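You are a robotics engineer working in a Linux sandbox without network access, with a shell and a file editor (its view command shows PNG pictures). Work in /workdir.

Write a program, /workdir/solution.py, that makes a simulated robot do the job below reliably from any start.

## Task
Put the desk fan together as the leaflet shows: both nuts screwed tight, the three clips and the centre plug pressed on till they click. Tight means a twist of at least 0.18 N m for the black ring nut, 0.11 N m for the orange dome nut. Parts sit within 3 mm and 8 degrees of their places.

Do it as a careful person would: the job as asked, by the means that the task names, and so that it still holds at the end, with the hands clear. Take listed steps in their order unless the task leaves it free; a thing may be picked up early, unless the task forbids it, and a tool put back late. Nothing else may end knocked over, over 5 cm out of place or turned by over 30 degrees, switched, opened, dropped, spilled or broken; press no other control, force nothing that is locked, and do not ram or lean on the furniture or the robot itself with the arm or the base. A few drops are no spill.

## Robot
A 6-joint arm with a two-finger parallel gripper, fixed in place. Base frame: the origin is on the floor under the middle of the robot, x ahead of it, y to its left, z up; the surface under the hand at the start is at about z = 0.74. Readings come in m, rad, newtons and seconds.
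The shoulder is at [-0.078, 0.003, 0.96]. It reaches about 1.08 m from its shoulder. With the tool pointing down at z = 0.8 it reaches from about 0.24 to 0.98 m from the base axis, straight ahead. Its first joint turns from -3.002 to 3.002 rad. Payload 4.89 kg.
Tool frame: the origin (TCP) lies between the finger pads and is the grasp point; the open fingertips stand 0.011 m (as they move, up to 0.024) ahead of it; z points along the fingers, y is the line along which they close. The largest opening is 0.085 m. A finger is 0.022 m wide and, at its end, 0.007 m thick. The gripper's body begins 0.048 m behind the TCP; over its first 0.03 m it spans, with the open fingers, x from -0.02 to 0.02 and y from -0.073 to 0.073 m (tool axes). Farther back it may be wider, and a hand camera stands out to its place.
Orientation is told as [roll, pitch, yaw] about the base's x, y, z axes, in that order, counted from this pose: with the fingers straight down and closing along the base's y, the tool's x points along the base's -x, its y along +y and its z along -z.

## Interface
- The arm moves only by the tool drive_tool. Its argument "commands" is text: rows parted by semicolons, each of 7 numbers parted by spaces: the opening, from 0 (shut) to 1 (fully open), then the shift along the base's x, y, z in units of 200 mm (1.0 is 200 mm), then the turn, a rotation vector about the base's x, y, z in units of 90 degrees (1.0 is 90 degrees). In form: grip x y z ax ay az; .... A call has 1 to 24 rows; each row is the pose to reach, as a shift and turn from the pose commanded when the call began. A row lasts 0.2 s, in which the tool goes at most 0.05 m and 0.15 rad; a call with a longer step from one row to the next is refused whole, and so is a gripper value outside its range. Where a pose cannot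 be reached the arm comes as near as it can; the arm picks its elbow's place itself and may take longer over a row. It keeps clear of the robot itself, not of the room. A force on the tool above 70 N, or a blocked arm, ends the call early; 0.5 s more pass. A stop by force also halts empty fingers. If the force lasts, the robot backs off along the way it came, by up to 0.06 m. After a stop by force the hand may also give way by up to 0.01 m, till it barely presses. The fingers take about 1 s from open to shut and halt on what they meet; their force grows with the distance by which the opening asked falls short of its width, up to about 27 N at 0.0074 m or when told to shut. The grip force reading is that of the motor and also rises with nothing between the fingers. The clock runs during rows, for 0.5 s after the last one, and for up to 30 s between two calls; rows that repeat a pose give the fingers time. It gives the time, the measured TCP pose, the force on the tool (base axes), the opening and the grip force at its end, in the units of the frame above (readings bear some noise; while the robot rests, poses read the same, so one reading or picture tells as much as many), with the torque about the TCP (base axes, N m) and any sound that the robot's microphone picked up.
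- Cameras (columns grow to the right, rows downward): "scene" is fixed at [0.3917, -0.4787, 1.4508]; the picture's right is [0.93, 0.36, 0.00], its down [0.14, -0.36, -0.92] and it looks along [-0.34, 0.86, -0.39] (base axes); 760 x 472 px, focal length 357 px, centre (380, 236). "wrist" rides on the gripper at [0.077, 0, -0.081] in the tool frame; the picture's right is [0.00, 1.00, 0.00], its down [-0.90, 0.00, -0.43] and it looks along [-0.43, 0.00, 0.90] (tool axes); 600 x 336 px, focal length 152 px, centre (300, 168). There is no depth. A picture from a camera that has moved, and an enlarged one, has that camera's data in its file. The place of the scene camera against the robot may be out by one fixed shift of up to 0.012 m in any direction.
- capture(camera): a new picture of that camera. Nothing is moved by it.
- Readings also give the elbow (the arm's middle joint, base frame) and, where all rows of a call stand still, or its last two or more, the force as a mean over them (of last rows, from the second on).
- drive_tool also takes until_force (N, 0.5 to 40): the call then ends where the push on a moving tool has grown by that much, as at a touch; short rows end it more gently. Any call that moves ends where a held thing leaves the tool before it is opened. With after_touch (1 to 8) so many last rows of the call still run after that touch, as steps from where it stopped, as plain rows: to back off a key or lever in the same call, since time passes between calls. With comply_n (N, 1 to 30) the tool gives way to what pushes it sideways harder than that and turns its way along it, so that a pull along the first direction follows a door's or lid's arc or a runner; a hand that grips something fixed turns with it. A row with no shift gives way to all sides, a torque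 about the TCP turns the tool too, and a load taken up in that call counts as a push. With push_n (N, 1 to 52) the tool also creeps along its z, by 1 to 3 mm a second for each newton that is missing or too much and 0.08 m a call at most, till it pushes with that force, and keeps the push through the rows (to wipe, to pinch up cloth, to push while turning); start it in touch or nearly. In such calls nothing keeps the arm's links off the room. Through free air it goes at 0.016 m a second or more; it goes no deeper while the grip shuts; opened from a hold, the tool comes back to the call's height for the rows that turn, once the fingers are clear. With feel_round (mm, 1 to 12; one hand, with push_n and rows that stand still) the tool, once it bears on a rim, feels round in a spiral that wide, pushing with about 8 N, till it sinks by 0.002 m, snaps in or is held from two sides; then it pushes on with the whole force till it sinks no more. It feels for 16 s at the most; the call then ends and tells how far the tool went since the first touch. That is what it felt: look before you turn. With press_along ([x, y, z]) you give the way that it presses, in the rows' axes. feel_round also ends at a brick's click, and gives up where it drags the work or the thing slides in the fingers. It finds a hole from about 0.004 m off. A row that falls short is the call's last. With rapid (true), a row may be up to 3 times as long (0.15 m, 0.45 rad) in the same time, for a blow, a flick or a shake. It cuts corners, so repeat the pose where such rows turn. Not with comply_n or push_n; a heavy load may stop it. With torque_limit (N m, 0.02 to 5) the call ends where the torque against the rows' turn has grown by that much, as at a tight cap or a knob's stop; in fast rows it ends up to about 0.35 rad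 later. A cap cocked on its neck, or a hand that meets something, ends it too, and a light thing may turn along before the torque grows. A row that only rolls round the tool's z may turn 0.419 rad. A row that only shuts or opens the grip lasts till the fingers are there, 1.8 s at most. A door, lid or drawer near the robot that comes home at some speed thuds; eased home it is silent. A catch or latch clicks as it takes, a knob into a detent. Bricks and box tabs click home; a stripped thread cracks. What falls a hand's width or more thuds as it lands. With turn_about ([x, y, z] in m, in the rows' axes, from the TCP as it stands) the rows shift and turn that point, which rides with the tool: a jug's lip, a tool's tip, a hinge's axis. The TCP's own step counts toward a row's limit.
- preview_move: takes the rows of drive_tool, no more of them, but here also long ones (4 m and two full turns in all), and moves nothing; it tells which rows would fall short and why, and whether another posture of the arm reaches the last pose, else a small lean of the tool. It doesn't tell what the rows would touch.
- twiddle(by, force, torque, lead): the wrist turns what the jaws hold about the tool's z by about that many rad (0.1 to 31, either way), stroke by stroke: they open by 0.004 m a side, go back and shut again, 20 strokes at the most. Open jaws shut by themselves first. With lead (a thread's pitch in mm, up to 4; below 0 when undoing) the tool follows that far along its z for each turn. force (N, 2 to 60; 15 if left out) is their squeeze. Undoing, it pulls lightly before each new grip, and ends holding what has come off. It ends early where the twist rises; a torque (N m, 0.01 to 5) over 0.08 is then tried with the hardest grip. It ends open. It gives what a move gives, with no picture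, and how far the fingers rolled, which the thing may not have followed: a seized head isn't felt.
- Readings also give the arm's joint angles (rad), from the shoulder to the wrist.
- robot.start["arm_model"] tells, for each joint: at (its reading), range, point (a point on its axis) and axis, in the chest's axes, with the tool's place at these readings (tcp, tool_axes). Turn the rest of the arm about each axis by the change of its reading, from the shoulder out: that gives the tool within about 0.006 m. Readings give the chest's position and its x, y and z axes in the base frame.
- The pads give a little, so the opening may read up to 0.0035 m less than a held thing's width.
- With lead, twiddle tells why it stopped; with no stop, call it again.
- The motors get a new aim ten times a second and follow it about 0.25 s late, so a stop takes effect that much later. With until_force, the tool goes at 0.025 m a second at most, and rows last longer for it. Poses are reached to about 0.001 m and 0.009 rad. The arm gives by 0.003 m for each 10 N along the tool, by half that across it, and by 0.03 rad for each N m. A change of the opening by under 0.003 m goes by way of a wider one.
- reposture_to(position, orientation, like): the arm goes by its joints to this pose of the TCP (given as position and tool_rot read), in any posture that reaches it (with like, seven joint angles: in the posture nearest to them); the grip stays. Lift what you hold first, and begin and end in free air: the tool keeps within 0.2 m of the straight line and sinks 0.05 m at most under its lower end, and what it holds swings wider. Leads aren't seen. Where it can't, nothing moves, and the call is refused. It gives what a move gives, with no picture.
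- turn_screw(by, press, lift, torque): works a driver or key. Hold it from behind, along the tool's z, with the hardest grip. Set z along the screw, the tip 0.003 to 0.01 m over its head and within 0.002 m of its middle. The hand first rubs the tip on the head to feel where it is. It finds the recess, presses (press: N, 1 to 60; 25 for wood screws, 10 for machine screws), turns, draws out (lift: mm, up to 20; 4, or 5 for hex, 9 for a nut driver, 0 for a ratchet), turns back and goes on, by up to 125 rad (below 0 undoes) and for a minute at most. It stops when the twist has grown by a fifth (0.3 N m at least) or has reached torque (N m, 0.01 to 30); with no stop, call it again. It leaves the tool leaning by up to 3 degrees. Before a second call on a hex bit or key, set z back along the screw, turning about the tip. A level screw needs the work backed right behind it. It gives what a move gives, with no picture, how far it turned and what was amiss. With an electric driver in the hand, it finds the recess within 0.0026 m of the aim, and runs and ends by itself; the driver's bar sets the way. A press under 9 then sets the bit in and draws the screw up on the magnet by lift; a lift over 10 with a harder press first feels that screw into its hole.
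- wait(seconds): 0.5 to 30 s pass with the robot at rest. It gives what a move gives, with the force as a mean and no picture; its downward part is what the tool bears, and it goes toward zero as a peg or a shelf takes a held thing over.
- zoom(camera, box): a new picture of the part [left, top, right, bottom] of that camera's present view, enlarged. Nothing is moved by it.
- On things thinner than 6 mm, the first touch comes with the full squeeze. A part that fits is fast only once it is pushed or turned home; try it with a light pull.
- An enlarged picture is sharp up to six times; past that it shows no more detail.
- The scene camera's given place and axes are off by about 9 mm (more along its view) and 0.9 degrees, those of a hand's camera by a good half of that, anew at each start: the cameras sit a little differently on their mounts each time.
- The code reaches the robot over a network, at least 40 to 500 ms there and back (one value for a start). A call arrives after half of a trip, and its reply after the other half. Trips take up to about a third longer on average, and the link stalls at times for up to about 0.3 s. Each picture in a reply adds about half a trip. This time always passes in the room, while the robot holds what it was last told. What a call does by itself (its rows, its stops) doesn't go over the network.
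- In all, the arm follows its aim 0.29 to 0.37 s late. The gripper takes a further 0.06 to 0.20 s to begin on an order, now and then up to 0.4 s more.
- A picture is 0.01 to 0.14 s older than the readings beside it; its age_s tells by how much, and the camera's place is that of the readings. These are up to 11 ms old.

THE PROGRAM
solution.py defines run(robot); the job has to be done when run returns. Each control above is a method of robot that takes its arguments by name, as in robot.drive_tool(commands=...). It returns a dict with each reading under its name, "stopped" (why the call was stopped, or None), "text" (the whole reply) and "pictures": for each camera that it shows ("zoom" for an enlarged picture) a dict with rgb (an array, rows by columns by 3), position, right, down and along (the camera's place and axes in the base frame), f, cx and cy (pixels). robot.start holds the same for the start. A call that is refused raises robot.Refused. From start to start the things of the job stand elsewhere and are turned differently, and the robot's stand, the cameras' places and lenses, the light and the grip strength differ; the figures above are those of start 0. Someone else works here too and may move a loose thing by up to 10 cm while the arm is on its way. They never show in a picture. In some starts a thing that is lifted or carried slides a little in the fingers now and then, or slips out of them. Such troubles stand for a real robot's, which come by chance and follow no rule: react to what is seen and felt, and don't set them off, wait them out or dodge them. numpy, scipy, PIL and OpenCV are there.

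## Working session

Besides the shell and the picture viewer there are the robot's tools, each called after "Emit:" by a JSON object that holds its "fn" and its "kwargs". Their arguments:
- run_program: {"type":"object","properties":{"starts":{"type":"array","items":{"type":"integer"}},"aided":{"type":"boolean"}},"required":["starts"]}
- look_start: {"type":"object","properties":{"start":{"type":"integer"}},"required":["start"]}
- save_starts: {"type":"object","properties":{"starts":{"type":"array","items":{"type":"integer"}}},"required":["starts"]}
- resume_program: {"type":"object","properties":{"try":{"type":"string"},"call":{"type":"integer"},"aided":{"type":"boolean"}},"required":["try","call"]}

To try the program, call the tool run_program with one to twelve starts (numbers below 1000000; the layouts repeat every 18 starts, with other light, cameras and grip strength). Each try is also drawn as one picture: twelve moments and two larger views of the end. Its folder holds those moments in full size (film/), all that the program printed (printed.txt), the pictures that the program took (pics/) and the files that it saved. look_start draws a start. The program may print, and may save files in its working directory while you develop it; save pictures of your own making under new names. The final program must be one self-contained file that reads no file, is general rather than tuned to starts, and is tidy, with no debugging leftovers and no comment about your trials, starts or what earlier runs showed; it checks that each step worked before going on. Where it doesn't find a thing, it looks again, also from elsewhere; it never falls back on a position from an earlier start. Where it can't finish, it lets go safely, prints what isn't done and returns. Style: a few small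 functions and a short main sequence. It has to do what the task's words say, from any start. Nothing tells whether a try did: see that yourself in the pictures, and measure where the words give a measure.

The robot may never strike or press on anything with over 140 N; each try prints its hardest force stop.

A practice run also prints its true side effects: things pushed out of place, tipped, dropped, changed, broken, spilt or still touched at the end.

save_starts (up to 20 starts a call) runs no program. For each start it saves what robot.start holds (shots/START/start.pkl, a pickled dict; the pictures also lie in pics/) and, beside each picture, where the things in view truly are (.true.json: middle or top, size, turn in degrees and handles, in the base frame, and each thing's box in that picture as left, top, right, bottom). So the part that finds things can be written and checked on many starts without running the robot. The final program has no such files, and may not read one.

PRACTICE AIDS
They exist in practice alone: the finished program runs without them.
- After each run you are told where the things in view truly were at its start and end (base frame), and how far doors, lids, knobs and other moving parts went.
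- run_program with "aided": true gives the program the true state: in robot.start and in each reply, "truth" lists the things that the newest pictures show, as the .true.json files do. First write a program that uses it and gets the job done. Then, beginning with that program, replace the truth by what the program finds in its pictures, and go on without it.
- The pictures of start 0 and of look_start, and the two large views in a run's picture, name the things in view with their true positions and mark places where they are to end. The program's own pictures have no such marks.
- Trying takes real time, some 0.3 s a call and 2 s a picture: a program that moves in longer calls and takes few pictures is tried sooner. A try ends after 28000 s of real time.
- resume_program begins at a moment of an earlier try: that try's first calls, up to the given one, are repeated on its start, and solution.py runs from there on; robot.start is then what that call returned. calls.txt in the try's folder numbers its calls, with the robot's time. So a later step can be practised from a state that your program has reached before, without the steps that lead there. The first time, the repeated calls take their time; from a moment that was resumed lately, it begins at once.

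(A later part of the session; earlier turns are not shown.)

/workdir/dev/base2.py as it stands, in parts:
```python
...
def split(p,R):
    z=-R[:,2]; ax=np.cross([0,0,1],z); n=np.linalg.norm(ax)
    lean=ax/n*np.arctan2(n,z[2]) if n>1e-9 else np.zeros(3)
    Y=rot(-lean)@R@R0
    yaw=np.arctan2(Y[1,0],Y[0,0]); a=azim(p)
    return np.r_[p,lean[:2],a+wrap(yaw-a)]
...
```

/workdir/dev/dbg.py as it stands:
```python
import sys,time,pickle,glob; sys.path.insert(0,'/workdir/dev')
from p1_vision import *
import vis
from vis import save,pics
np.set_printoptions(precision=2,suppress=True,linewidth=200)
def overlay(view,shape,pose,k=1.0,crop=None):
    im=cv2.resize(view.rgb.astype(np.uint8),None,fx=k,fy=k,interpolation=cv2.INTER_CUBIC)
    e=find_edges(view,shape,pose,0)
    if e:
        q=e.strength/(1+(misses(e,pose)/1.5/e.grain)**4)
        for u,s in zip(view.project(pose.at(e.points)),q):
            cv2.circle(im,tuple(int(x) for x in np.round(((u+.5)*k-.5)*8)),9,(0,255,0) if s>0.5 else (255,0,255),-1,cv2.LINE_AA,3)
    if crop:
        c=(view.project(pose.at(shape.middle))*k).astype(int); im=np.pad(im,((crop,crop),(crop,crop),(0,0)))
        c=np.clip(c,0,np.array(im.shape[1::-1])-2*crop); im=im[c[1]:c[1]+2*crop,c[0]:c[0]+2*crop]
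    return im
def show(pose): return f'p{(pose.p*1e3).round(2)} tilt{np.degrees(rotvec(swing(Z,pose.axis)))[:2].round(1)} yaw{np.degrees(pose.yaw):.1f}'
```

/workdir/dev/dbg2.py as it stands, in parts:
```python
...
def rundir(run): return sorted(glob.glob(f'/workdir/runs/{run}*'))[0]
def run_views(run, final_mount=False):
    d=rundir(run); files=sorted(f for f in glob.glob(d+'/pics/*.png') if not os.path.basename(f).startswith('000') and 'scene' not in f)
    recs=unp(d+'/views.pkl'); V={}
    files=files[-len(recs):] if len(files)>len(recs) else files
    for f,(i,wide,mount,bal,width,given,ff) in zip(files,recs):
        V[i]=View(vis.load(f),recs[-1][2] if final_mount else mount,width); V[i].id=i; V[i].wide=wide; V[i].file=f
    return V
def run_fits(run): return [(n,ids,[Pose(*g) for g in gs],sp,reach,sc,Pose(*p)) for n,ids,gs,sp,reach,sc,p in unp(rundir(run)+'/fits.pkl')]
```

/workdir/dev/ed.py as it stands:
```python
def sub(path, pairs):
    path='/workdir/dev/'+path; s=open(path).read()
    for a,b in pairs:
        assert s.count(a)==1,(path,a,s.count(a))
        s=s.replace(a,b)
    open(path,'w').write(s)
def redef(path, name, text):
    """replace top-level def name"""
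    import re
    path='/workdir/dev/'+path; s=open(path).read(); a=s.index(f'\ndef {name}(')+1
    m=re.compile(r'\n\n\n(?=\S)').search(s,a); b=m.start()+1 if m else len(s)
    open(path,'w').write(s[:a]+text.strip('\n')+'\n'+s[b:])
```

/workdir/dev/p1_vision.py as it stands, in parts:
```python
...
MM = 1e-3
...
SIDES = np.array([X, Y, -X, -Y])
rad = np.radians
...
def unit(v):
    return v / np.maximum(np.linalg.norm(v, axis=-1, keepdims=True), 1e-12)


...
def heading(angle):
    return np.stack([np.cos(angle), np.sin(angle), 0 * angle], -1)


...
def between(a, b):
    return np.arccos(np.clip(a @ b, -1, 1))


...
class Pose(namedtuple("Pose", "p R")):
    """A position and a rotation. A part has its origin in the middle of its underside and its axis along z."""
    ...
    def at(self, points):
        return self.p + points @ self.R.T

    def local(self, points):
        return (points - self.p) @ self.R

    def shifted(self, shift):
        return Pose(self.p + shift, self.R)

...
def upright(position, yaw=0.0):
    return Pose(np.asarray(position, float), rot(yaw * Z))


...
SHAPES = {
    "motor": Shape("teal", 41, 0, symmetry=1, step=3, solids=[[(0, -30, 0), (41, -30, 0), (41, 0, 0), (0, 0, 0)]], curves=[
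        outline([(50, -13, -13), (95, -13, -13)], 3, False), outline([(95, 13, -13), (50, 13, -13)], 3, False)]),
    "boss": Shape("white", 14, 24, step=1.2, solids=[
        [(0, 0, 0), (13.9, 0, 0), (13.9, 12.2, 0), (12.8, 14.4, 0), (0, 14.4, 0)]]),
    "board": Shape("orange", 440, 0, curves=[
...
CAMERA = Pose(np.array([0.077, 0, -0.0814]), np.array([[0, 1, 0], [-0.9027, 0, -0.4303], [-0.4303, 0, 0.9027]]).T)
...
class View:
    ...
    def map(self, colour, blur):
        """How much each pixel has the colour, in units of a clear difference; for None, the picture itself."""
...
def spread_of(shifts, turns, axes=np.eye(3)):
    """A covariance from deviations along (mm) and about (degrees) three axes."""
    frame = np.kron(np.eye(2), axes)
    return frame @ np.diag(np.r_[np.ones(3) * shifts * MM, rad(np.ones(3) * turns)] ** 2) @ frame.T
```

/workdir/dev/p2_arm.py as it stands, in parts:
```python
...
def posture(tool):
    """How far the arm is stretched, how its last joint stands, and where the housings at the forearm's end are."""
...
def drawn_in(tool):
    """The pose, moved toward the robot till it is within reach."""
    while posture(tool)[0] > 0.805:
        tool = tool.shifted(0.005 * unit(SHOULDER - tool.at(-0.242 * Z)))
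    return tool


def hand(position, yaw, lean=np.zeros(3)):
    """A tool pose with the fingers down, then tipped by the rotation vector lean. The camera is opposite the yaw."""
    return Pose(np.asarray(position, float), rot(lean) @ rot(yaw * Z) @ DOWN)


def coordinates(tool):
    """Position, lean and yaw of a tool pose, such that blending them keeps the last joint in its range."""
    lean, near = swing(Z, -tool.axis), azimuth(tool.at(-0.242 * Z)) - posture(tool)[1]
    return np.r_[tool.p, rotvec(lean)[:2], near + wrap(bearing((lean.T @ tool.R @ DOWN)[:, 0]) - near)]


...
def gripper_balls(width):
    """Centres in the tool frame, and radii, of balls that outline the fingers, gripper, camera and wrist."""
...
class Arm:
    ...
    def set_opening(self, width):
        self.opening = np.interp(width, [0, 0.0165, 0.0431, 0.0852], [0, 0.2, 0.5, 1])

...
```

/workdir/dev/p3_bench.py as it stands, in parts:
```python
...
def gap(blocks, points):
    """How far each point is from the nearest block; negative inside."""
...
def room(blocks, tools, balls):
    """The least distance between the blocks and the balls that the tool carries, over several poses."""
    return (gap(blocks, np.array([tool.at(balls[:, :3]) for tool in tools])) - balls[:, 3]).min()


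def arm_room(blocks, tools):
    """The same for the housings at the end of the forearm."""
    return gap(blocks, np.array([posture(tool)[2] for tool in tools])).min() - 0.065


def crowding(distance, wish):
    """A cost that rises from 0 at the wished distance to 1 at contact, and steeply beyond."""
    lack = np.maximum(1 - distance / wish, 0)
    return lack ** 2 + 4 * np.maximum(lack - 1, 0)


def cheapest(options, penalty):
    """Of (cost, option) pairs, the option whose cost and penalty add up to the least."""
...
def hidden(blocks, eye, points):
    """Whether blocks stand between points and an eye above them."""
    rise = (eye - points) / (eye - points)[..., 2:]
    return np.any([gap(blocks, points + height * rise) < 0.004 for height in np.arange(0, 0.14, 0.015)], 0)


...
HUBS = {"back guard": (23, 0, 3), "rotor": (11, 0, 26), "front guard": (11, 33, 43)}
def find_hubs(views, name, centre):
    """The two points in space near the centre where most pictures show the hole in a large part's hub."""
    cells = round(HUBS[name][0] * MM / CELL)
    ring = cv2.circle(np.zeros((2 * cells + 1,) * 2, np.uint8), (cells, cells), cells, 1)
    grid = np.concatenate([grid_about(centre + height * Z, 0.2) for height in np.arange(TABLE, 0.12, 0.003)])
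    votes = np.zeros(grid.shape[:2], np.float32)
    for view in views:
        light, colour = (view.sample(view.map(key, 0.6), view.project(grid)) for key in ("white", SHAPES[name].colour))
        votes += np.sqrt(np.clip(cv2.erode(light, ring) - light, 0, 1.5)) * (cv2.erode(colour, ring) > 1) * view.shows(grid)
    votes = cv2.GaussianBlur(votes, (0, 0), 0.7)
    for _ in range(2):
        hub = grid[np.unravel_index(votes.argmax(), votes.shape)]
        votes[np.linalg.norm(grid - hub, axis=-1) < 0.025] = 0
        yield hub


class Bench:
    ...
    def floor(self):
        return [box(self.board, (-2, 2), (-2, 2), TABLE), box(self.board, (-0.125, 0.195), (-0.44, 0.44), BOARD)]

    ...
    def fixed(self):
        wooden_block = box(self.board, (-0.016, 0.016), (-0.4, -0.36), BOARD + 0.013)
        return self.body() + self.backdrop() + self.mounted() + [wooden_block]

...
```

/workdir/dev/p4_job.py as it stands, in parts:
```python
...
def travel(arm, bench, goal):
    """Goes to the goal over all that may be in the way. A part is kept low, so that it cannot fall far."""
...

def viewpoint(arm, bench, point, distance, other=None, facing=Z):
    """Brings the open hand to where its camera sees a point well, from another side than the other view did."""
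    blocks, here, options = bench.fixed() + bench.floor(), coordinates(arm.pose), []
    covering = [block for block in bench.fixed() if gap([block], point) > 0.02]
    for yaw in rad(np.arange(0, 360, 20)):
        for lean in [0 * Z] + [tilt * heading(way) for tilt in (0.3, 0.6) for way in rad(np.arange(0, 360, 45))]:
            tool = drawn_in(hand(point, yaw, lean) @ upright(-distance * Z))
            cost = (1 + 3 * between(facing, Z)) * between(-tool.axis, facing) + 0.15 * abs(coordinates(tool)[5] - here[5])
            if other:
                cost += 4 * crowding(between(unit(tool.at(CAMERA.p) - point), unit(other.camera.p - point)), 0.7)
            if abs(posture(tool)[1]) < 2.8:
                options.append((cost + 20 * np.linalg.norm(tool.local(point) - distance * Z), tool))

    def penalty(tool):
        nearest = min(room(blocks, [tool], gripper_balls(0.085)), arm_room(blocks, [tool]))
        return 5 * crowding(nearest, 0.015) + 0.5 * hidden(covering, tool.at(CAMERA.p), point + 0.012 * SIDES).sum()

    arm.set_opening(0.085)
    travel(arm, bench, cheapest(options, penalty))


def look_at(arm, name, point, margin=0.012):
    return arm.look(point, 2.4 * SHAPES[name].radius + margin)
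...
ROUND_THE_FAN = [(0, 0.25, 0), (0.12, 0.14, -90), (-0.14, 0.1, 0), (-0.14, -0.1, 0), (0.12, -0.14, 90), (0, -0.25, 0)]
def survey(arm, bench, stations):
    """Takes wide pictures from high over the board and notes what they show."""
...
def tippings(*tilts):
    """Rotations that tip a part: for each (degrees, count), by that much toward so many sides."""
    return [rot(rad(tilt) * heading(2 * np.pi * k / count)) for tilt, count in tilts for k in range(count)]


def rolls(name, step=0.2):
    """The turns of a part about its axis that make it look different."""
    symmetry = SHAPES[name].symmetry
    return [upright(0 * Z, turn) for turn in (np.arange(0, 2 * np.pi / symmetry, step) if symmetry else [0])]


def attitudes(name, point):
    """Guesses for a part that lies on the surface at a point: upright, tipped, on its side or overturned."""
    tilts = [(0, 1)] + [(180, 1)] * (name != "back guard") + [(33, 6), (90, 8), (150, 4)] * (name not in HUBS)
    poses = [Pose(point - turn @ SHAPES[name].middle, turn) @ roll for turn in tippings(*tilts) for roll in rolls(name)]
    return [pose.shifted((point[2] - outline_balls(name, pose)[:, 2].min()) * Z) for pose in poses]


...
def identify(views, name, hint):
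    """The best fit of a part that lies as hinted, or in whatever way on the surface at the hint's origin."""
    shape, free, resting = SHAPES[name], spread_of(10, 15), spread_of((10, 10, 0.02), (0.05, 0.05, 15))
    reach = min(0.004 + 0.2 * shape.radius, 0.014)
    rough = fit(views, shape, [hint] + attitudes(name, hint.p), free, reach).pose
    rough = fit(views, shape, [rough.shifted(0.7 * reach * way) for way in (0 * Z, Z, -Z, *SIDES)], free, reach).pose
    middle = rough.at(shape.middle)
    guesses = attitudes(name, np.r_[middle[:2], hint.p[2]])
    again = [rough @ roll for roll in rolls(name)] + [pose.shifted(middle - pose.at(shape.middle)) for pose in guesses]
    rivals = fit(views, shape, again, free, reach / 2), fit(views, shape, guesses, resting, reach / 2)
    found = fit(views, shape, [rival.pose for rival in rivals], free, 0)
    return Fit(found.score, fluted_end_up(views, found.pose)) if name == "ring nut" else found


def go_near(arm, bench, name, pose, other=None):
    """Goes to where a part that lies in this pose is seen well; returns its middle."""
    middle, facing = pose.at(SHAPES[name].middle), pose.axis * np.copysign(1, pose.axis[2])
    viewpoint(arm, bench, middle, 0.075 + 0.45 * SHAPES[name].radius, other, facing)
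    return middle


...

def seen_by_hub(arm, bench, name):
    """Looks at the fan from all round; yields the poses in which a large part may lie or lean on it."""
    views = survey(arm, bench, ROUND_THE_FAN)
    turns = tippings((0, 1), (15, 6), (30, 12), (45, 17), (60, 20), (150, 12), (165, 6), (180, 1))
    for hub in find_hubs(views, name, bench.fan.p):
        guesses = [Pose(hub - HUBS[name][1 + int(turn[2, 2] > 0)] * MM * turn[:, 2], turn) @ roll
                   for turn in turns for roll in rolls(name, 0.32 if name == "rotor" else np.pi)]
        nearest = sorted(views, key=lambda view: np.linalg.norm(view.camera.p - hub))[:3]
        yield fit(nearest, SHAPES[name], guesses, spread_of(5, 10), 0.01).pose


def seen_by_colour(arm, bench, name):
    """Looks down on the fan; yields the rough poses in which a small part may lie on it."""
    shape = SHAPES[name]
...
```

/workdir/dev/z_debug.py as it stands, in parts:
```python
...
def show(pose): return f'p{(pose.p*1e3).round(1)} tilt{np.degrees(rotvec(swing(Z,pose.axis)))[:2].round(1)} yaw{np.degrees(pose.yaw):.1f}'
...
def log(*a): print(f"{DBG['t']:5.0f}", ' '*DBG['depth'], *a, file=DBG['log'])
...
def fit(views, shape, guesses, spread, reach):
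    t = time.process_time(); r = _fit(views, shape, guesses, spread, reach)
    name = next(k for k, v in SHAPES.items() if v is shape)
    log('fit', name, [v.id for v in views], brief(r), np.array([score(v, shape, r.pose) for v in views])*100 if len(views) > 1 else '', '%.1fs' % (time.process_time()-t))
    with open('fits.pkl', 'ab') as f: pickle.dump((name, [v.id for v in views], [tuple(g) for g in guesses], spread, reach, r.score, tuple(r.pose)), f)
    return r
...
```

```bash
cd /workdir; awk '$1>=520' runs/022_start12/log.txt | grep -v "spots" | cut -c1-200 | head -90
```

```text
  523     > check_grip
  523      fit front guard [74] 0.51 p[704.9 637.1 751.7] tilt[0.6 0.2] yaw35.4  0.4s
  523     < check_grip True w 0.0425 [ 4.7 -0.2 57.6] skew -7.8
  527    < pick True
  527    > insert
  527     DROP front guard at [  44. -100.   83.]
  534     > check_grip
  534     < check_grip False w 0.0001 [ 4.7 -0.2 57.6] skew -7.8
  534    < insert False
  534   < put_on False
  534   > put_on front guard True
  534    > locate front guard True
  534     > seen_by_hub front guard
  534     > survey ((0, 0.25, 0), (0.12, 0.14, -90), (-0.14, 0.1, 0), (-0.14, -0.1, 0), (0.12, -0.14, 90), (0, -0.25, 0))
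  560     < survey ()
  560     fit front guard [79, 78, 80] 0.33 p[480.6 574.3 731.1] tilt[ 31.3 -26.8] yaw3.8 [34.6 32.6 41.3] 6.9s
  596     moved 82 1.2
  596     fit front guard [81, 82] 0.14 p[478.4 575.2 724.7] tilt[ 35.9 -26.8] yaw4.4 [20.8 13.6] 1.5s
  596     fit front guard [81, 82] 0.17 p[478.1 574.6 721.5] tilt[ 36.9 -29.5] yaw2.9 [25.5 17.3] 0.5s
  596     fit front guard [81, 82] 0.18 p[479.  574.2 722. ] tilt[ 36.5 -30.7] yaw15.9 [28.1 18.1] 2.1s
  596     fit front guard [81, 82] 0.14 p[464.1 562.6 775.1] tilt[-179.5   13.7] yaw-8.5 [13.6 13.7] 1.7s
  596     fit front guard [81, 82] 0.17 p[479.1 574.1 721.7] tilt[ 36.4 -31.1] yaw16.0 [27.2 17.3] 0.2s
  596     fit front guard [79, 80, 78] 0.53 p[580.5 558.3 808. ] tilt[-5.4 40.1] yaw0.0 [65.6 65.1 52.6] 7.7s
  619     fit front guard [83, 84] 0.20 p[574.2 562.5 851.9] tilt[-133.8 -116.9] yaw89.4 [20.5 33.7] 1.8s
  619     fit front guard [83, 84] 0.21 p[573.4 562.1 851.1] tilt[-163.  -69.] yaw53.1 [20.5 33.2] 0.5s
  619     fit front guard [83, 84] 0.22 p[573.9 562.2 852.1] tilt[-171.1  -45.7] yaw105.0 [21.7 32.5] 2.3s
  619     fit front guard [83, 84] 0.18 p[573.6 563.8 852. ] tilt[-179.7   -9.3] yaw73.3 [18.1 30.2] 1.6s
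  619     fit front guard [83, 84] 0.22 p[573.8 562.4 851.9] tilt[-167.7  -57.8] yaw113.1 [22.2 32.8] 0.2s
  640     fit front guard [86, 87] 0.05 p[367.8 485.9 790.5] tilt[-159.1  -82.4] yaw56.9 [9.6 5.4] 1.6s
  640     fit front guard [86, 87] 0.07 p[367.7 493.5 790. ] tilt[175.5 -20.3] yaw-7.0 [12.6  7.3] 0.5s
  640     fit front guard [86, 87] 0.08 p[367.8 493.9 790.1] tilt[174.7 -23. ] yaw-8.6 [11.4  7.6] 2.4s
  640     fit front guard [86, 87] 0.05 p[366.4 494.1 795.6] tilt[163.9 -74.3] yaw-12.6 [9.8 4.6] 1.8s
  640     fit front guard [86, 87] 0.07 p[367.6 494.  790.5] tilt[174.  -26.1] yaw-10.6 [13.5  7.3] 0.2s
  640     > survey ((-0.03, 0.29, 0), (-0.06, 0, 0), (0.15, -0.08, 90), (-0.03, -0.29, 0))
  665     < survey ()
  678     fit front guard [94, 95] 0.19 p[580.5 549.6 749.4] tilt[ 5.8 -3.3] yaw115.2 [18.5 20.5] 1.4s
  678     fit front guard [94, 95] 0.18 p[580.  549.2 749.4] tilt[ 5.5 -4.7] yaw114.2 [18.3 21.1] 0.4s
  678     fit front guard [94, 95] 0.20 p[579.9 549.1 749.8] tilt[ 5.2 -4.5] yaw-176.8 [19.5 22.6] 1.8s
  678     fit front guard [94, 95] 0.12 p[578.2 546.6 795.6] tilt[ 27.3 177.9] yaw-118.5 [14.  11.6] 1.3s
  678     fit front guard [94, 95] 0.21 p[579.8 549.1 750. ] tilt[ 5.1 -4.4] yaw-176.7 [20.6 22.2] 0.2s
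  678     > seen_by_hub front guard
  678     > survey ((0, 0.25, 0), (0.12, 0.14, -90), (-0.14, 0.1, 0), (-0.14, -0.1, 0), (0.12, -0.14, 90), (0, -0.25, 0))
  713     < survey ()
  713     fit front guard [100, 102, 99] 0.11 p[556.6 466.3 720.1] tilt[64.6  2.2] yaw-2.4 [29.  10.7 32.3] 6.0s
  734     fit front guard [103, 104] 0.06 p[553.5 462.6 770.8] tilt[ 10.1 178.1] yaw-115.8 [10.8  6. ] 1.5s
  734     fit front guard [103, 104] 0.06 p[549.7 460.7 772.3] tilt[ 39.  171.5] yaw-135.0 [12.5  5.7] 0.5s
  734     fit front guard [103, 104] 0.05 p[549. 461. 774.] tilt[ 54.5 166.2] yaw-27.3 [11.   5.4] 2.3s
  734     fit front guard [103, 104] 0.04 p[554.  461.9 764.1] tilt[-169.6   60.1] yaw52.5 [8.6 4.5] 1.5s
  734     fit front guard [103, 104] 0.06 p[548.3 460.9 774.1] tilt[ 67.8 161.2] yaw-35.6 [12.2  5.9] 0.2s
  734     fit front guard [98, 101, 97] 0.25 p[443.8 612.9 775.8] tilt[29.4  2. ] yaw0.9 [32.  40.9 25.1] 6.8s
  765     fit front guard [105, 106] 0.09 p[441.3 604.8 824.3] tilt[-175.5  -10.4] yaw5.2 [16.6  9.4] 1.6s
  765     fit front guard [105, 106] 0.10 p[440.7 593.6 825.4] tilt[-153.6   76. ] yaw-51.6 [10.4 16.2] 0.5s
  765     fit front guard [105, 106] 0.11 p[439.  593.1 826.5] tilt[-157.5   69.3] yaw-24.1 [11.1 14.1] 1.8s
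  765     fit front guard [105, 106] 0.12 p[442.2 600.4 819.8] tilt[-140.7 -112.1] yaw98.2 [11.9 11.9] 1.5s
  765     fit front guard [105, 106] 0.10 p[439.4 592.8 826.7] tilt[-160.2   63.2] yaw-19.4 [10.  12.4] 0.2s
  765     > survey ((0.08, -0.42, 90), (-0.13, -0.22, 0), (-0.13, 0.22, 0), (0.08, 0.42, -90), (0.12, 0.1, -90), (0, -0.15, 90))
  803     < survey ()
  817     fit front guard [114, 115] 0.16 p[558.6 528.1 798.3] tilt[-57.9 159.2] yaw-127.2 [18.5 16.4] 1.9s
  817     fit front guard [114, 115] 0.17 p[553.8 532.  796.9] tilt[ 16.3 161. ] yaw179.9 [20.  17.1] 0.6s
  817     fit front guard [114, 115] 0.15 p[553.7 531.5 797.7] tilt[ 13.4 160.7] yaw-73.7 [21.8 14.9] 1.9s
  817     fit front guard [114, 115] 0.13 p[564.5 530.7 795.6] tilt[-166.8  -67.5] yaw113.5 [20.1 12.9] 1.5s
  817     fit front guard [114, 115] 0.17 p[553.9 531.9 797.4] tilt[ 14.1 161.1] yaw-74.1 [22.2 17. ] 0.2s
  842     fit front guard [119, 120] 0.00 p[839.3 484.9 792.2] tilt[ 10.9 169.4] yaw-178.5 [3.1 0.4] 1.9s
  842     fit front guard [119, 120] 0.00 p[839.3 475.2 794.5] tilt[ 28.  158.2] yaw171.3 [3.  0.2] 0.5s
  842     fit front guard [119, 120] 0.01 p[838.2 476.  789.9] tilt[ 31.1 150.5] yaw170.8 [2.2 0.6] 2.3s
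  842     fit front guard [119, 120] 0.01 p[849.2 476.  795.6] tilt[177.9  27.6] yaw18.8 [2.5 0.6] 1.7s
  842     fit front guard [119, 120] 0.01 p[835.6 476.2 789.8] tilt[ 21.1 147.6] yaw176.9 [2.9 0.7] 0.3s
  842     > survey ((-0.03, 0.29, 0), (-0.06, 0, 0), (0.15, -0.08, 90), (-0.03, -0.29, 0))
  869     < survey ()
  883     fit front guard [127, 128] 0.14 p[580.5 556.6 792.2] tilt[  -2.8 -176. ] yaw-91.8 [17.2 13.9] 1.5s
  883     fit front guard [127, 128] 0.15 p[567.3 562.6 790.5] tilt[ 125.6 -115.9] yaw5.0 [17.6 14.9] 0.6s
  883     fit front guard [127, 128] 0.21 p[566.6 563.8 792. ] tilt[144.5 -84.2] yaw123.2 [20.7 25.5] 2.3s
  883     fit front guard [127, 128] 0.17 p[562.5 560.8 795.6] tilt[-120.8 -133.4] yaw173.8 [17.2 17.5] 1.6s
  883     fit front guard [127, 128] 0.21 p[566.5 563.9 792.4] tilt[143.3 -85.9] yaw121.6 [21.3 25.2] 0.2s
  905     fit front guard [131, 132] 0.04 p[389.9 442.5 797.8] tilt[-109.  -139.4] yaw-170.3 [3.7 6.4] 1.4s
  905     fit front guard [131, 132] 0.04 p[399.7 427.7 802.5] tilt[ -39.6 -165.1] yaw-126.3 [4.5 9.1] 0.4s
  905     fit front guard [131, 132] 0.02 p[396.9 429.7 804.5] tilt[173.8  38.9] yaw93.6 [ 2.4 10.8] 2.0s
  905     fit front guard [131, 132] 0.02 p[394.  430.5 795.6] tilt[ -45.1 -174.2] yaw-142.7 [ 2.4 12.1] 1.5s
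  905     fit front guard [131, 132] 0.03 p[395.  430.  797.7] tilt[  -9.5 -177.3] yaw-120.1 [ 2.5 12.2] 0.3s
  905     > seen_by_hub front guard
  905     > survey ((0, 0.25, 0), (0.12, 0.14, -90), (-0.14, 0.1, 0), (-0.14, -0.1, 0), (0.12, -0.14, 90), (0, -0.25, 0))
  937     < survey ()
  937     fit front guard [137, 139, 136] 0.06 p[557.2 466.  721.6] tilt[64.2 -0.3] yaw-3.7 [28.9  6.5 29.1] 6.1s
  958     fit front guard [140, 141] 0.08 p[555.9 464.5 770.3] tilt[-72.7 162.9] yaw-61.1 [15.9  7.7] 1.4s
  958     fit front guard [140, 141] 0.05 p[556.7 466.7 778.7] tilt[ 28.2 170.9] yaw-128.0 [16.2  4.6] 0.4s
  958     fit front guard [140, 141] 0.06 p[555.4 465.7 779.7] tilt[ 18.4 171.4] yaw-120.9 [16.   5.6] 1.9s
  958     fit front guard [140, 141] 0.03 p[558.7 471.8 765.6] tilt[-166.    69.5] yaw25.1 [14.8  2.8] 1.2s
  958     fit front guard [140, 141] 0.05 p[555.4 466.  779.4] tilt[ 17.4 171.3] yaw-120.1 [17.6  5.1] 0.2s
  958     fit front guard [135, 138, 134] 0.28 p[481.9 570.6 785.1] tilt[-36.9 -48.1] yaw-3.4 [28.4 40.  33.5] 6.1s
  983     fit front guard [142, 143] 0.15 p[479.2 570.9 834.4] tilt[-161.  -73.] yaw80.2 [19.9 15.3] 1.4s
```

View /workdir/runs/022_start12/film.png

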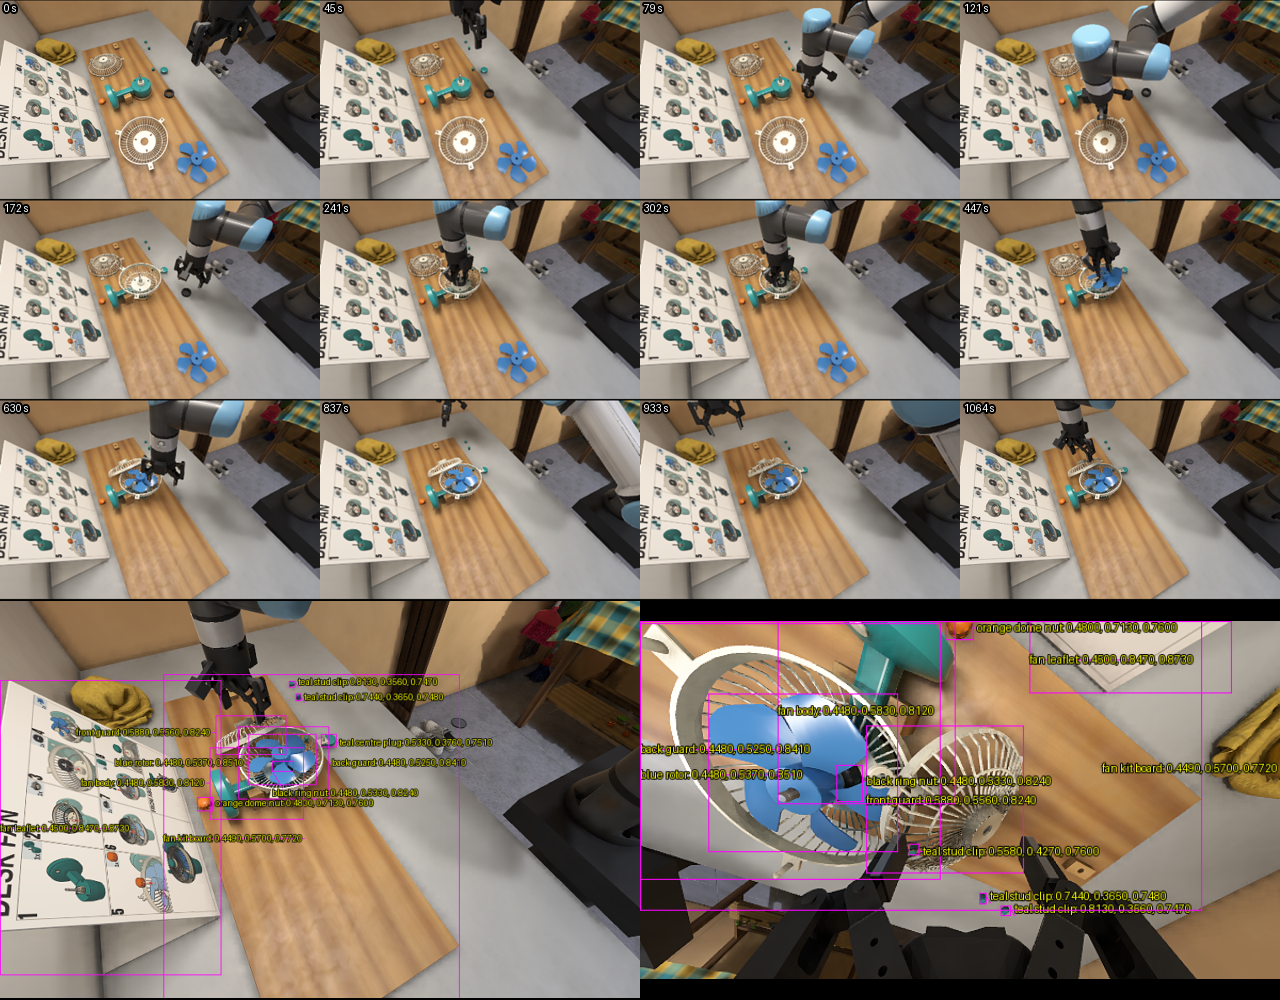

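```bash
cd /workdir; cat dev/ov.py; cat dev/dbg2.py; python3 dev/ov.py 022_start12 79 80 81 82 83 84 raw
```

```text
#!/usr/bin/env python3
# ov.py RUN ids... [raw] -> overlays of the last fit in those views
exec(open('/workdir/dev/dbg2.py').read())
ims=[]; raw='raw' in sys.argv
for a in [x for x in sys.argv[1:] if x!='raw']:
    if not a.isdigit(): V=run_views(a); F=run_fits(a); continue
    i=int(a); f=[f for f in F if i in f[1]]; v=V[i]
    if f and not v.wide:
        f=f[-1]; sh=SHAPES[f[0]]; im=overlay(v,sh,f[6],1.0,168); print(i,f[0],round(f[5],2),show(f[6]))
        if raw:
            c=v.project(f[6].at(sh.middle)).astype(int); r=np.pad(v.rgb.astype(np.uint8),((168,168),(168,168),(0,0))); c=np.clip(c,0,np.array(r.shape[1::-1])-336); im=r[c[1]:c[1]+336,c[0]:c[0]+336].copy()
    else: im=v.rgb.astype(np.uint8).copy()
    im=np.ascontiguousarray(im); cv2.putText(im,a,(4,18),0,.6,(255,255,0),2); ims.append(im)
save(ims,min(len(ims),max(1,1800//max(i.shape[1] for i in ims))))
import sys,time,pickle,glob; sys.path.insert(0,'/workdir/dev')
import os
exec(''.join(open('/workdir/dev/'+f).read() for f in ('p1_vision.py','p2_arm.py','p3_bench.py','p4_job.py') if os.path.exists('/workdir/dev/'+f)))
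import vis
from vis import save,pics
exec(open('/workdir/dev/dbg.py').read().split('from vis import save,pics')[1])
LAY=pickle.load(open('/workdir/dev/layouts.pkl','rb'))
def short(n): return next((k for k in ('back guard','front guard','rotor','ring nut','dome nut','clip','plug') if k in n),None)
def unp(f):
    out=[]
    with open(f,'rb') as h:
        while True:
            try: out.append(pickle.load(h))
            except EOFError: return out
def rundir(run): return sorted(glob.glob(f'/workdir/runs/{run}*'))[0]
def run_views(run, final_mount=False):
    d=rundir(run); files=sorted(f for f in glob.glob(d+'/pics/*.png') if not os.path.basename(f).startswith('000') and 'scene' not in f)
    recs=unp(d+'/views.pkl'); V={}
    files=files[-len(recs):] if len(files)>len(recs) else files
    for f,(i,wide,mount,bal,width,given,ff) in zip(files,recs):
        V[i]=View(vis.load(f),recs[-1][2] if final_mount else mount,width); V[i].id=i; V[i].wide=wide; V[i].file=f
    return V
def run_fits(run): return [(n,ids,[Pose(*g) for g in gs],sp,reach,sc,Pose(*p)) for n,ids,gs,sp,reach,sc,p in unp(rundir(run)+'/fits.pkl')]
81 front guard 0.17 p[479.07 574.1  721.69] tilt[ 36.4 -31.1] yaw16.0
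82 front guard 0.17 p[479.07 574.1  721.69] tilt[ 36.4 -31.1] yaw16.0
83 front guard 0.22 p[573.84 562.38 851.94] tilt[-167.7  -57.8] yaw113.1
84 front guard 0.22 p[573.84 562.38 851.94] tilt[-167.7  -57.8] yaw113.1
```

View /tmp/m.png

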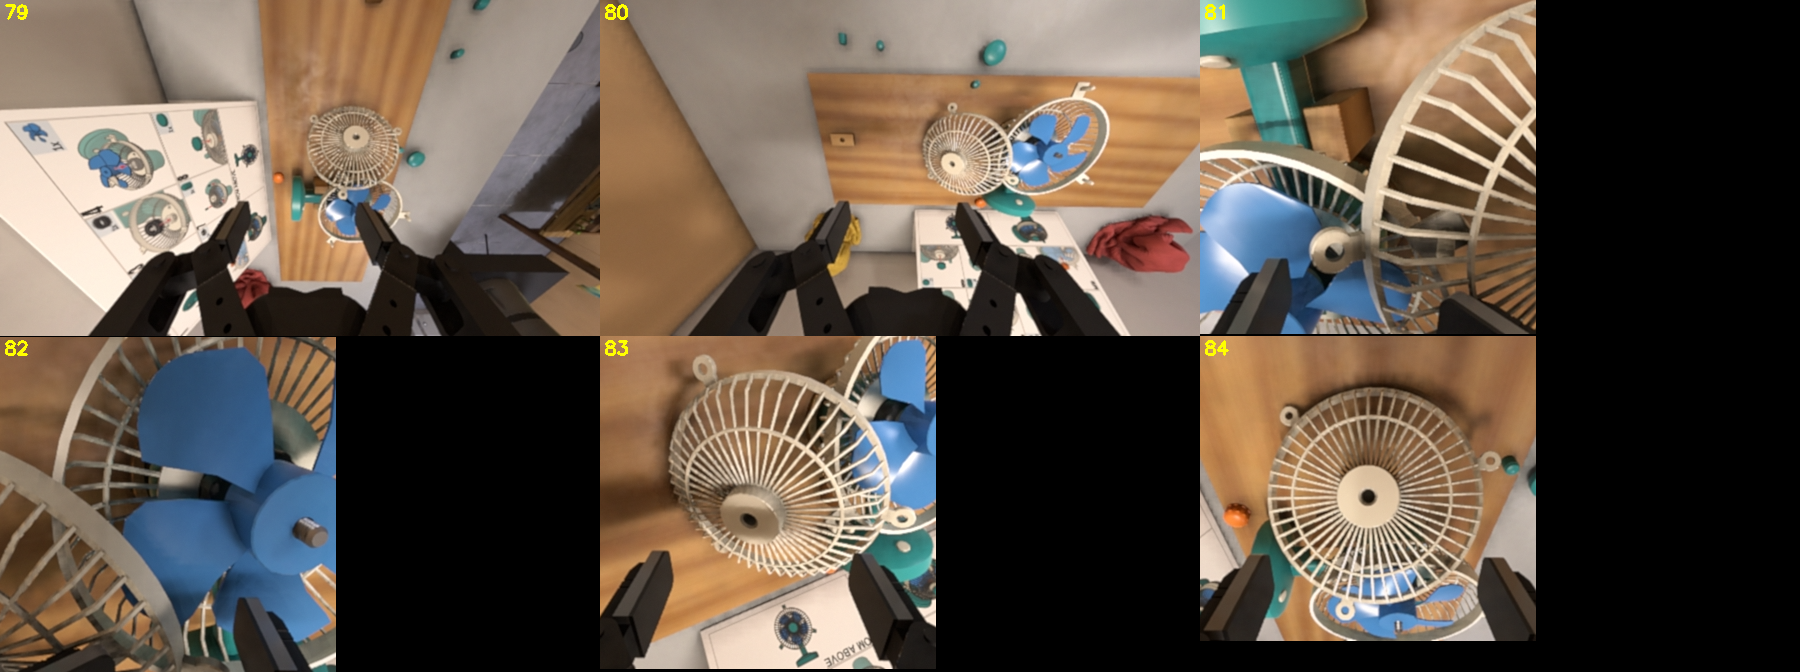

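```bash
cd /workdir; cat > /tmp/a.py <<'E'
exec(open('/workdir/dev/dbg2.py').read())
V=run_views('022_start12'); F=run_fits('022_start12')
name='front guard'; sh=SHAPES[name]
centre=np.array([.45,.535,.814])
turns = tippings((0, 1), (15, 6), (30, 12), (45, 17), (60, 20), (75,20), (150, 12), (165, 6), (180, 1))
for ids in ([75,76,77,78,79,80],[83,84],list(range(97,103)),list(range(134,140))):
    views=[V[i] for i in ids]
    for hub in find_hubs(views,name,centre):
        guesses = [Pose(hub - HUBS[name][1 + int(turn[2, 2] > 0)] * MM * turn[:, 2], turn) @ roll for turn in turns for roll in rolls(name, np.pi)]
        nearest = sorted(views, key=lambda view: np.linalg.norm(view.camera.p - hub))[:3]
        f=fit(nearest, sh, guesses, spread_of(5, 10), 0.01)
        print(ids[0], (hub*1e3).round(), round(f.score,2), show(f.pose), (f.pose.at(.043*Z)*1e3).round())
E
python3 /tmp/a.py; python3 dev/ov.py 022_start12 97 98 99 100 101 102 raw
```

```text
75 [470. 552. 770.] 0.26 p[462.83 513.91 768.83] tilt[-70.7  26.8] yaw-5.5 [478. 553. 780.]
75 [607. 562. 842.] 0.52 p[580.45 558.34 807.93] tilt[-5.3 40.1] yaw-5.7 [608. 562. 841.]
83 [592. 562. 842.] 0.49 p[563.9  559.64 810.04] tilt[-6.2 42.5] yaw-1.6 [593. 564. 842.]
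83 [468. 653. 761.] 0.29 p[479.69 658.96 714.77] tilt[  1.  -27.9] yaw-0.9 [460. 658. 753.]
97 [560. 425. 749.] 0.11 p[549.96 464.64 727.79] tilt[66.9  9.5] yaw-11.7 [556. 425. 744.]
97 [598. 568. 845.] 0.53 p[568.95 561.83 809.06] tilt[-7.4 41.2] yaw1.0 [597. 567. 841.]
134 [560. 425. 746.] 0.12 p[548.81 465.49 725.48] tilt[66.5 17.4] yaw-5.1 [559. 427. 741.]
134 [445. 590. 812.] 0.25 p[443.18 613.11 776.16] tilt[28.4  2.7] yaw1.9 [445. 593. 814.]
```

View /tmp/m.png

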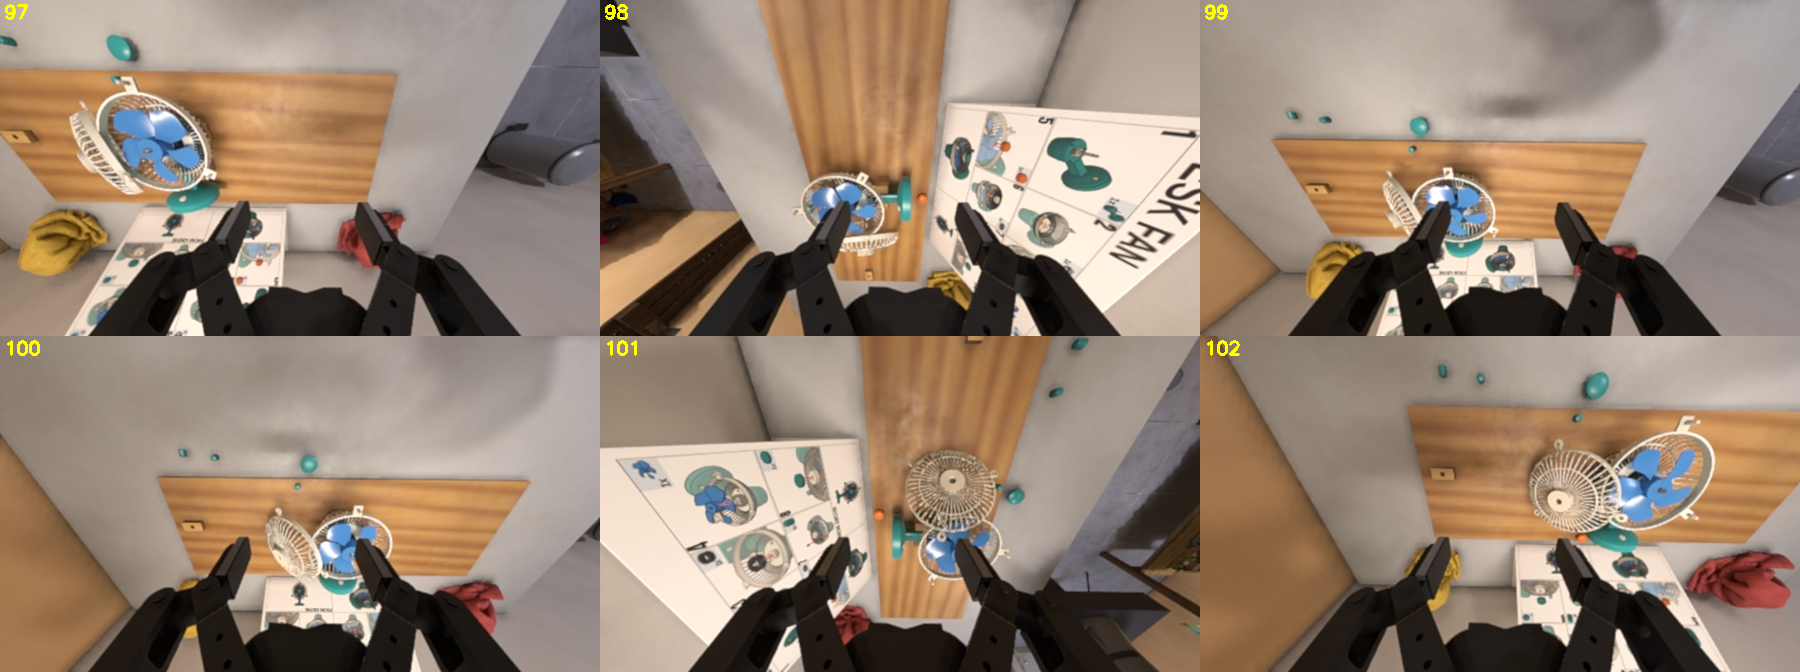

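```bash
cd /workdir; cat dev/ed.py; cat > /tmp/e.py <<'E'
exec(open('/workdir/dev/ed.py').read())
sub('p3_bench.py',[('"""The two points in space near the centre where','"""The few points in space near the centre where'),
("    for _ in range(2):\n        hub = grid","    for _ in range(5):\n        hub = grid")])
redef('p4_job.py','seen_by_hub','''def seen_by_hub(arm, bench, name):
    """Looks at the fan from all round; returns the poses in which a large part may lie or lean on it."""
    views, fits = survey(arm, bench, ROUND_THE_FAN), []
    turns = tippings((0, 1), (15, 6), (30, 12), (45, 17), (60, 20), (150, 12), (165, 6), (180, 1))
    for hub in find_hubs(views, name, bench.fan.p):
        guesses = [Pose(hub - HUBS[name][1 + int(turn[2, 2] > 0)] * MM * turn[:, 2], turn) @ roll
                   for turn in turns for roll in rolls(name, 0.32 if name == "rotor" else np.pi)]
        nearest = sorted(views, key=lambda view: np.linalg.norm(view.camera.p - hub))[:3]
        fits.append(fit(nearest, SHAPES[name], guesses, spread_of(5, 10), 0.01))
        if fits[-1].score > 0.45:
            break
    return [found.pose for found in sorted(fits, key=lambda found: -found.score)[:2] if found.score > 0.3]
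''')
redef('p4_job.py','viewpoint','''def viewpoint(arm, bench, point, distance, other=None, facing=Z):
    """Brings the open hand to where its camera sees a point well, from another side than the other view did."""
    blocks, here, options = bench.fixed() + bench.floor(), coordinates(arm.pose), []
    covering = [block for block in bench.fixed() if gap([block], point) > 0.02]
    leans = [0 * Z] + [tilt * heading(way) for tilt in (0.3, 0.6) for way in rad(np.arange(0, 360, 45))]
    for yaw, lean in product(rad(np.arange(0, 360, 20)), leans):
        tool = drawn_in(hand(point, yaw, lean) @ upright(-distance * Z))
        cost = (1 + 3 * between(facing, Z)) * between(-tool.axis, facing) + 0.15 * abs(coordinates(tool)[5] - here[5])
        cost += 20 * np.linalg.norm(tool.local(point) - distance * Z)
        if other:
            cost += 4 * crowding(between(unit(tool.at(CAMERA.p) - point), unit(other.camera.p - point)), 0.7)
        if abs(posture(tool)[1]) < 2.8:
            options += [(cost + extra, tool.shifted(-back * tool.axis)) for back, extra in ((0, 0), (0.04, 2), (0.09, 3))]

    def penalty(tool):
        way_down = [drawn_in(tool.shifted(rise * Z)) for rise in (0, 0.04)]
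        nearest = min(room(blocks, way_down, gripper_balls(0.085)), arm_room(blocks, way_down))
        return 8 * crowding(nearest, 0.015) + 0.5 * hidden(covering, tool.at(CAMERA.p), point + 0.012 * SIDES).sum()

    arm.set_opening(0.085)
    travel(arm, bench, drawn_in(cheapest(options, penalty)))
''')
sub('p4_job.py',[("0.075 + 0.45 * SHAPES[name].radius","0.07 + 0.8 * SHAPES[name].radius"),
("rough = fit(views, shape, [hint] + attitudes(name, hint.p), free, reach).pose","nudges = [0.7 * reach * way for way in (0 * Z, Z, -Z, *SIDES)]\n    rough = fit(views, shape, [*map(hint.shifted, nudges), *attitudes(name, hint.p)], free, reach).pose"),
("rough = fit(views, shape, [rough.shifted(0.7 * reach * way) for way in (0 * Z, Z, -Z, *SIDES)], free, reach).pose","rough = fit(views, shape, map(rough.shifted, nudges), free, reach).pose")])
E
python3 /tmp/e.py
grep -h -A14 "> seen_by_hub" runs/02[12]_*/log.txt | grep -E "fit .* \[[0-9]+, [0-9]+, [0-9]+\]" | cut -c1-150 | head -70
```

```text
def sub(path, pairs):
    path='/workdir/dev/'+path; s=open(path).read()
    for a,b in pairs:
        assert s.count(a)==1,(path,a,s.count(a))
        s=s.replace(a,b)
    open(path,'w').write(s)
def redef(path, name, text):
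    """replace top-level def name"""
    import re
    path='/workdir/dev/'+path; s=open(path).read(); a=s.index(f'\ndef {name}(')+1
    m=re.compile(r'\n\n\n(?=\S)').search(s,a); b=m.start()+1 if m else len(s)
    open(path,'w').write(s[:a]+text.strip('\n')+'\n'+s[b:])
  209     fit back guard [36, 35, 37] 0.68 p[120.5 626.8 755.1] tilt[-0.5  1.2] yaw-3.9 [70.  68.8 67.8] 7.3s
  283     fit back guard [46, 45, 47] 0.69 p[106.8 611.4 755. ] tilt[-0.5  0.8] yaw4.2 [70.  71.2 68.5] 10.5s
  181     fit back guard [37, 35, 36] 0.12 p[635.6 229.7 746.5] tilt[ 93.8 114.1] yaw35.4 [18.3 11.8 16. ] 6.8s
  296     fit back guard [49, 50, 51] 0.65 p[450.4 510.8 754.2] tilt[ 0.5 -0.3] yaw-4.1 [67.3 64.9 65.9] 8.4s
  668     fit rotor [93, 91, 92] 0.84 p[500.9 431.7 855. ] tilt[-1.  -9.1] yaw43.3 [86.6 87.9 84. ] 11.8s
  400     fit rotor [52, 54, 53] 0.72 p[412.1 523.  844. ] tilt[-2.5 10.6] yaw50.1 [72.  78.9 72.9] 13.7s
  560     fit front guard [79, 78, 80] 0.33 p[480.6 574.3 731.1] tilt[ 31.3 -26.8] yaw3.8 [34.6 32.6 41.3] 6.9s
  713     fit front guard [100, 102, 99] 0.11 p[556.6 466.3 720.1] tilt[64.6  2.2] yaw-2.4 [29.  10.7 32.3] 6.0s
  937     fit front guard [137, 139, 136] 0.06 p[557.2 466.  721.6] tilt[64.2 -0.3] yaw-3.7 [28.9  6.5 29.1] 6.1s
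  373    fit rotor [64, 63, 65] 0.64 p[350.2 534.5 837.8] tilt[0.8 0. ] yaw26.5 [67.2 66.2 63.8] 13.8s
  440    fit rotor [74, 73, 75] 0.67 p[350.6 534.3 838. ] tilt[ 0.9 -0.2] yaw30.2 [74.  68.6 66.7] 14.0s
  417     fit rotor [53, 54, 55] 0.58 p[ 574.4 -100.   813. ] tilt[-68.2  -3.4] yaw17.1 [83.2 79.8 57.7] 13.5s
  503     fit rotor [64, 65, 63] 0.72 p[ 585.4 -175.8  862.2] tilt[-16.9  -1.9] yaw61.7 [76.  71.6 83. ] 12.4s
  628     fit front guard [86, 87, 85] 0.71 p[ 611.1 -266.2  845.8] tilt[14.8  4.3] yaw-3.2 [74.6 70.8 70.6] 7.3s
  393     fit front guard [65, 66, 64] 0.70 p[466.  564.6 846. ] tilt[-6. 14.] yaw6.6 [73.7 71.9 70.4] 7.2s
  463     fit front guard [74, 73, 76] 0.02 p[479.7 352.1 762.4] tilt[ -36.8 -136.7] yaw-35.6 [2.  2.5 5.3] 7.6s
  142     fit back guard [27, 26, 28] 0.82 p[558.7 423.3 753.7] tilt[0.  0.2] yaw1.2 [85.7 85.8 81.6] 8.8s
  215     fit back guard [39, 38, 41] 0.80 p[533.3 170.8 750.3] tilt[ 7.6 -7.8] yaw-18.2 [83.9 84.4 80.1] 7.3s
  503     fit rotor [75, 73, 74] 0.71 p[568.2 294.7 844.6] tilt[10.8 15.9] yaw6.0 [84.7 70.8 76.2] 12.9s
  581     fit rotor [85, 83, 84] 0.84 p[593.1 281.2 861.9] tilt[ -3.3 -14.3] yaw9.7 [90.2 84.6 84.1] 14.1s
  555     fit front guard [80, 82, 81] 0.21 p[524.2 426.3 702. ] tilt[48.1  0.9] yaw-1.4 [20.7 22.  30. ] 7.4s
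  949     fit front guard [121, 120, 123] 0.02 p[528.3 361.9 760.8] tilt[  62.2 -140.1] yaw-12.2 [2.3 2.6 1.8] 5.9s
```

```bash
cd /workdir; cat > /tmp/e.py <<'E'
exec(open('/workdir/dev/ed.py').read())
redef('p4_job.py','seen_by_hub','''def seen_by_hub(arm, bench, name):
    """Looks at the fan from all round; yields the poses in which a large part may lie or lean on it."""
    views = survey(arm, bench, ROUND_THE_FAN)
    turns = tippings((0, 1), (15, 6), (30, 12), (45, 17), (60, 20), (150, 12), (165, 6), (180, 1))
    for hub in find_hubs(views, name, bench.fan.p):
        guesses = [Pose(hub - HUBS[name][1 + int(turn[2, 2] > 0)] * MM * turn[:, 2], turn) @ roll
                   for turn in turns for roll in rolls(name, 0.32 if name == "rotor" else np.pi)]
        nearest = sorted(views, key=lambda view: np.linalg.norm(view.camera.p - hub))[:3]
        found = fit(nearest, SHAPES[name], guesses, spread_of(5, 10), 0.01)
        if found.score > 0.38:
            yield found.pose
''')
E
python3 /tmp/e.py
cat > /tmp/a.py <<'E'
exec(open('/workdir/dev/dbg2.py').read())
import re
for run in sys.argv[1:]:
    L=open(rundir(run)+'/log.txt').read().split('\n'); V=None
    cal=[l for l in L if '< calibrate' in l][0]; centre=np.array(re.search(r'p\[(.*?)\]',cal).group(1).split(),float)*1e-3
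    for k,l in enumerate(L):
        if '> seen_by_hub front' in l:
            name='front guard'; sh=SHAPES[name]
            ids=[int(m.group(1)) for x in L[k:k+16] if (m:=re.search(r'spots (\d+)',x))][:6]
            V=V or run_views(run); views=[V[i] for i in ids]; out=[]
            turns = tippings((0, 1), (15, 6), (30, 12), (45, 17), (60, 20), (150, 12), (165, 6), (180, 1))
            for hub in find_hubs(views,name,centre):
                guesses = [Pose(hub - HUBS[name][1 + int(turn[2, 2] > 0)] * MM * turn[:, 2], turn) @ roll for turn in turns for roll in rolls(name, np.pi)]
                nearest = sorted(views, key=lambda view: np.linalg.norm(view.camera.p - hub))[:3]
                f=fit(nearest, sh, guesses, spread_of(5, 10), 0.01); out.append('%.2f'%f.score)
                if f.score>.38: out.append(show(f.pose)); break
            print(run,ids[0],*out,flush=True)
E
python3 /tmp/a.py 022_start12 022_start2 022_start7 & python3 /tmp/a.py 022_start9 022_start16 022_start14 022_start11; wait
```

```text
022_start9 118 0.01 0.66 p[509.39 549.3  848.75] tilt[-0.4 17.8] yaw-1.1
022_start12 75 0.33 0.51 p[580.47 558.37 807.93] tilt[-5.3 40.1] yaw-5.6
022_start16 199 0.08 0.66 p[470.65 629.39 813.08] tilt[-11.9  34.2] yaw-1.6
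022_start12 97 0.11 0.26 0.53 p[568.98 561.92 809.14] tilt[-7.3 41.2] yaw1.2
022_start14 82 0.70 p[ 611.04 -266.23  845.8 ] tilt[14.8  4.3] yaw-3.0
022_start12 134 0.14 0.26 0.60 p[570.95 562.08 809.34] tilt[-6.4 41.2] yaw-1.0
022_start2 61 0.69 p[465.89 564.79 845.97] tilt[-5.8 14.1] yaw5.6
022_start2 71 0.02 0.59 p[510.57 536.04 813.06] tilt[ 2.9 44.9] yaw2.8
022_start7 77 0.21 0.56 p[470.66 543.89 811.9 ] tilt[ 0.7 43.7] yaw4.3
```

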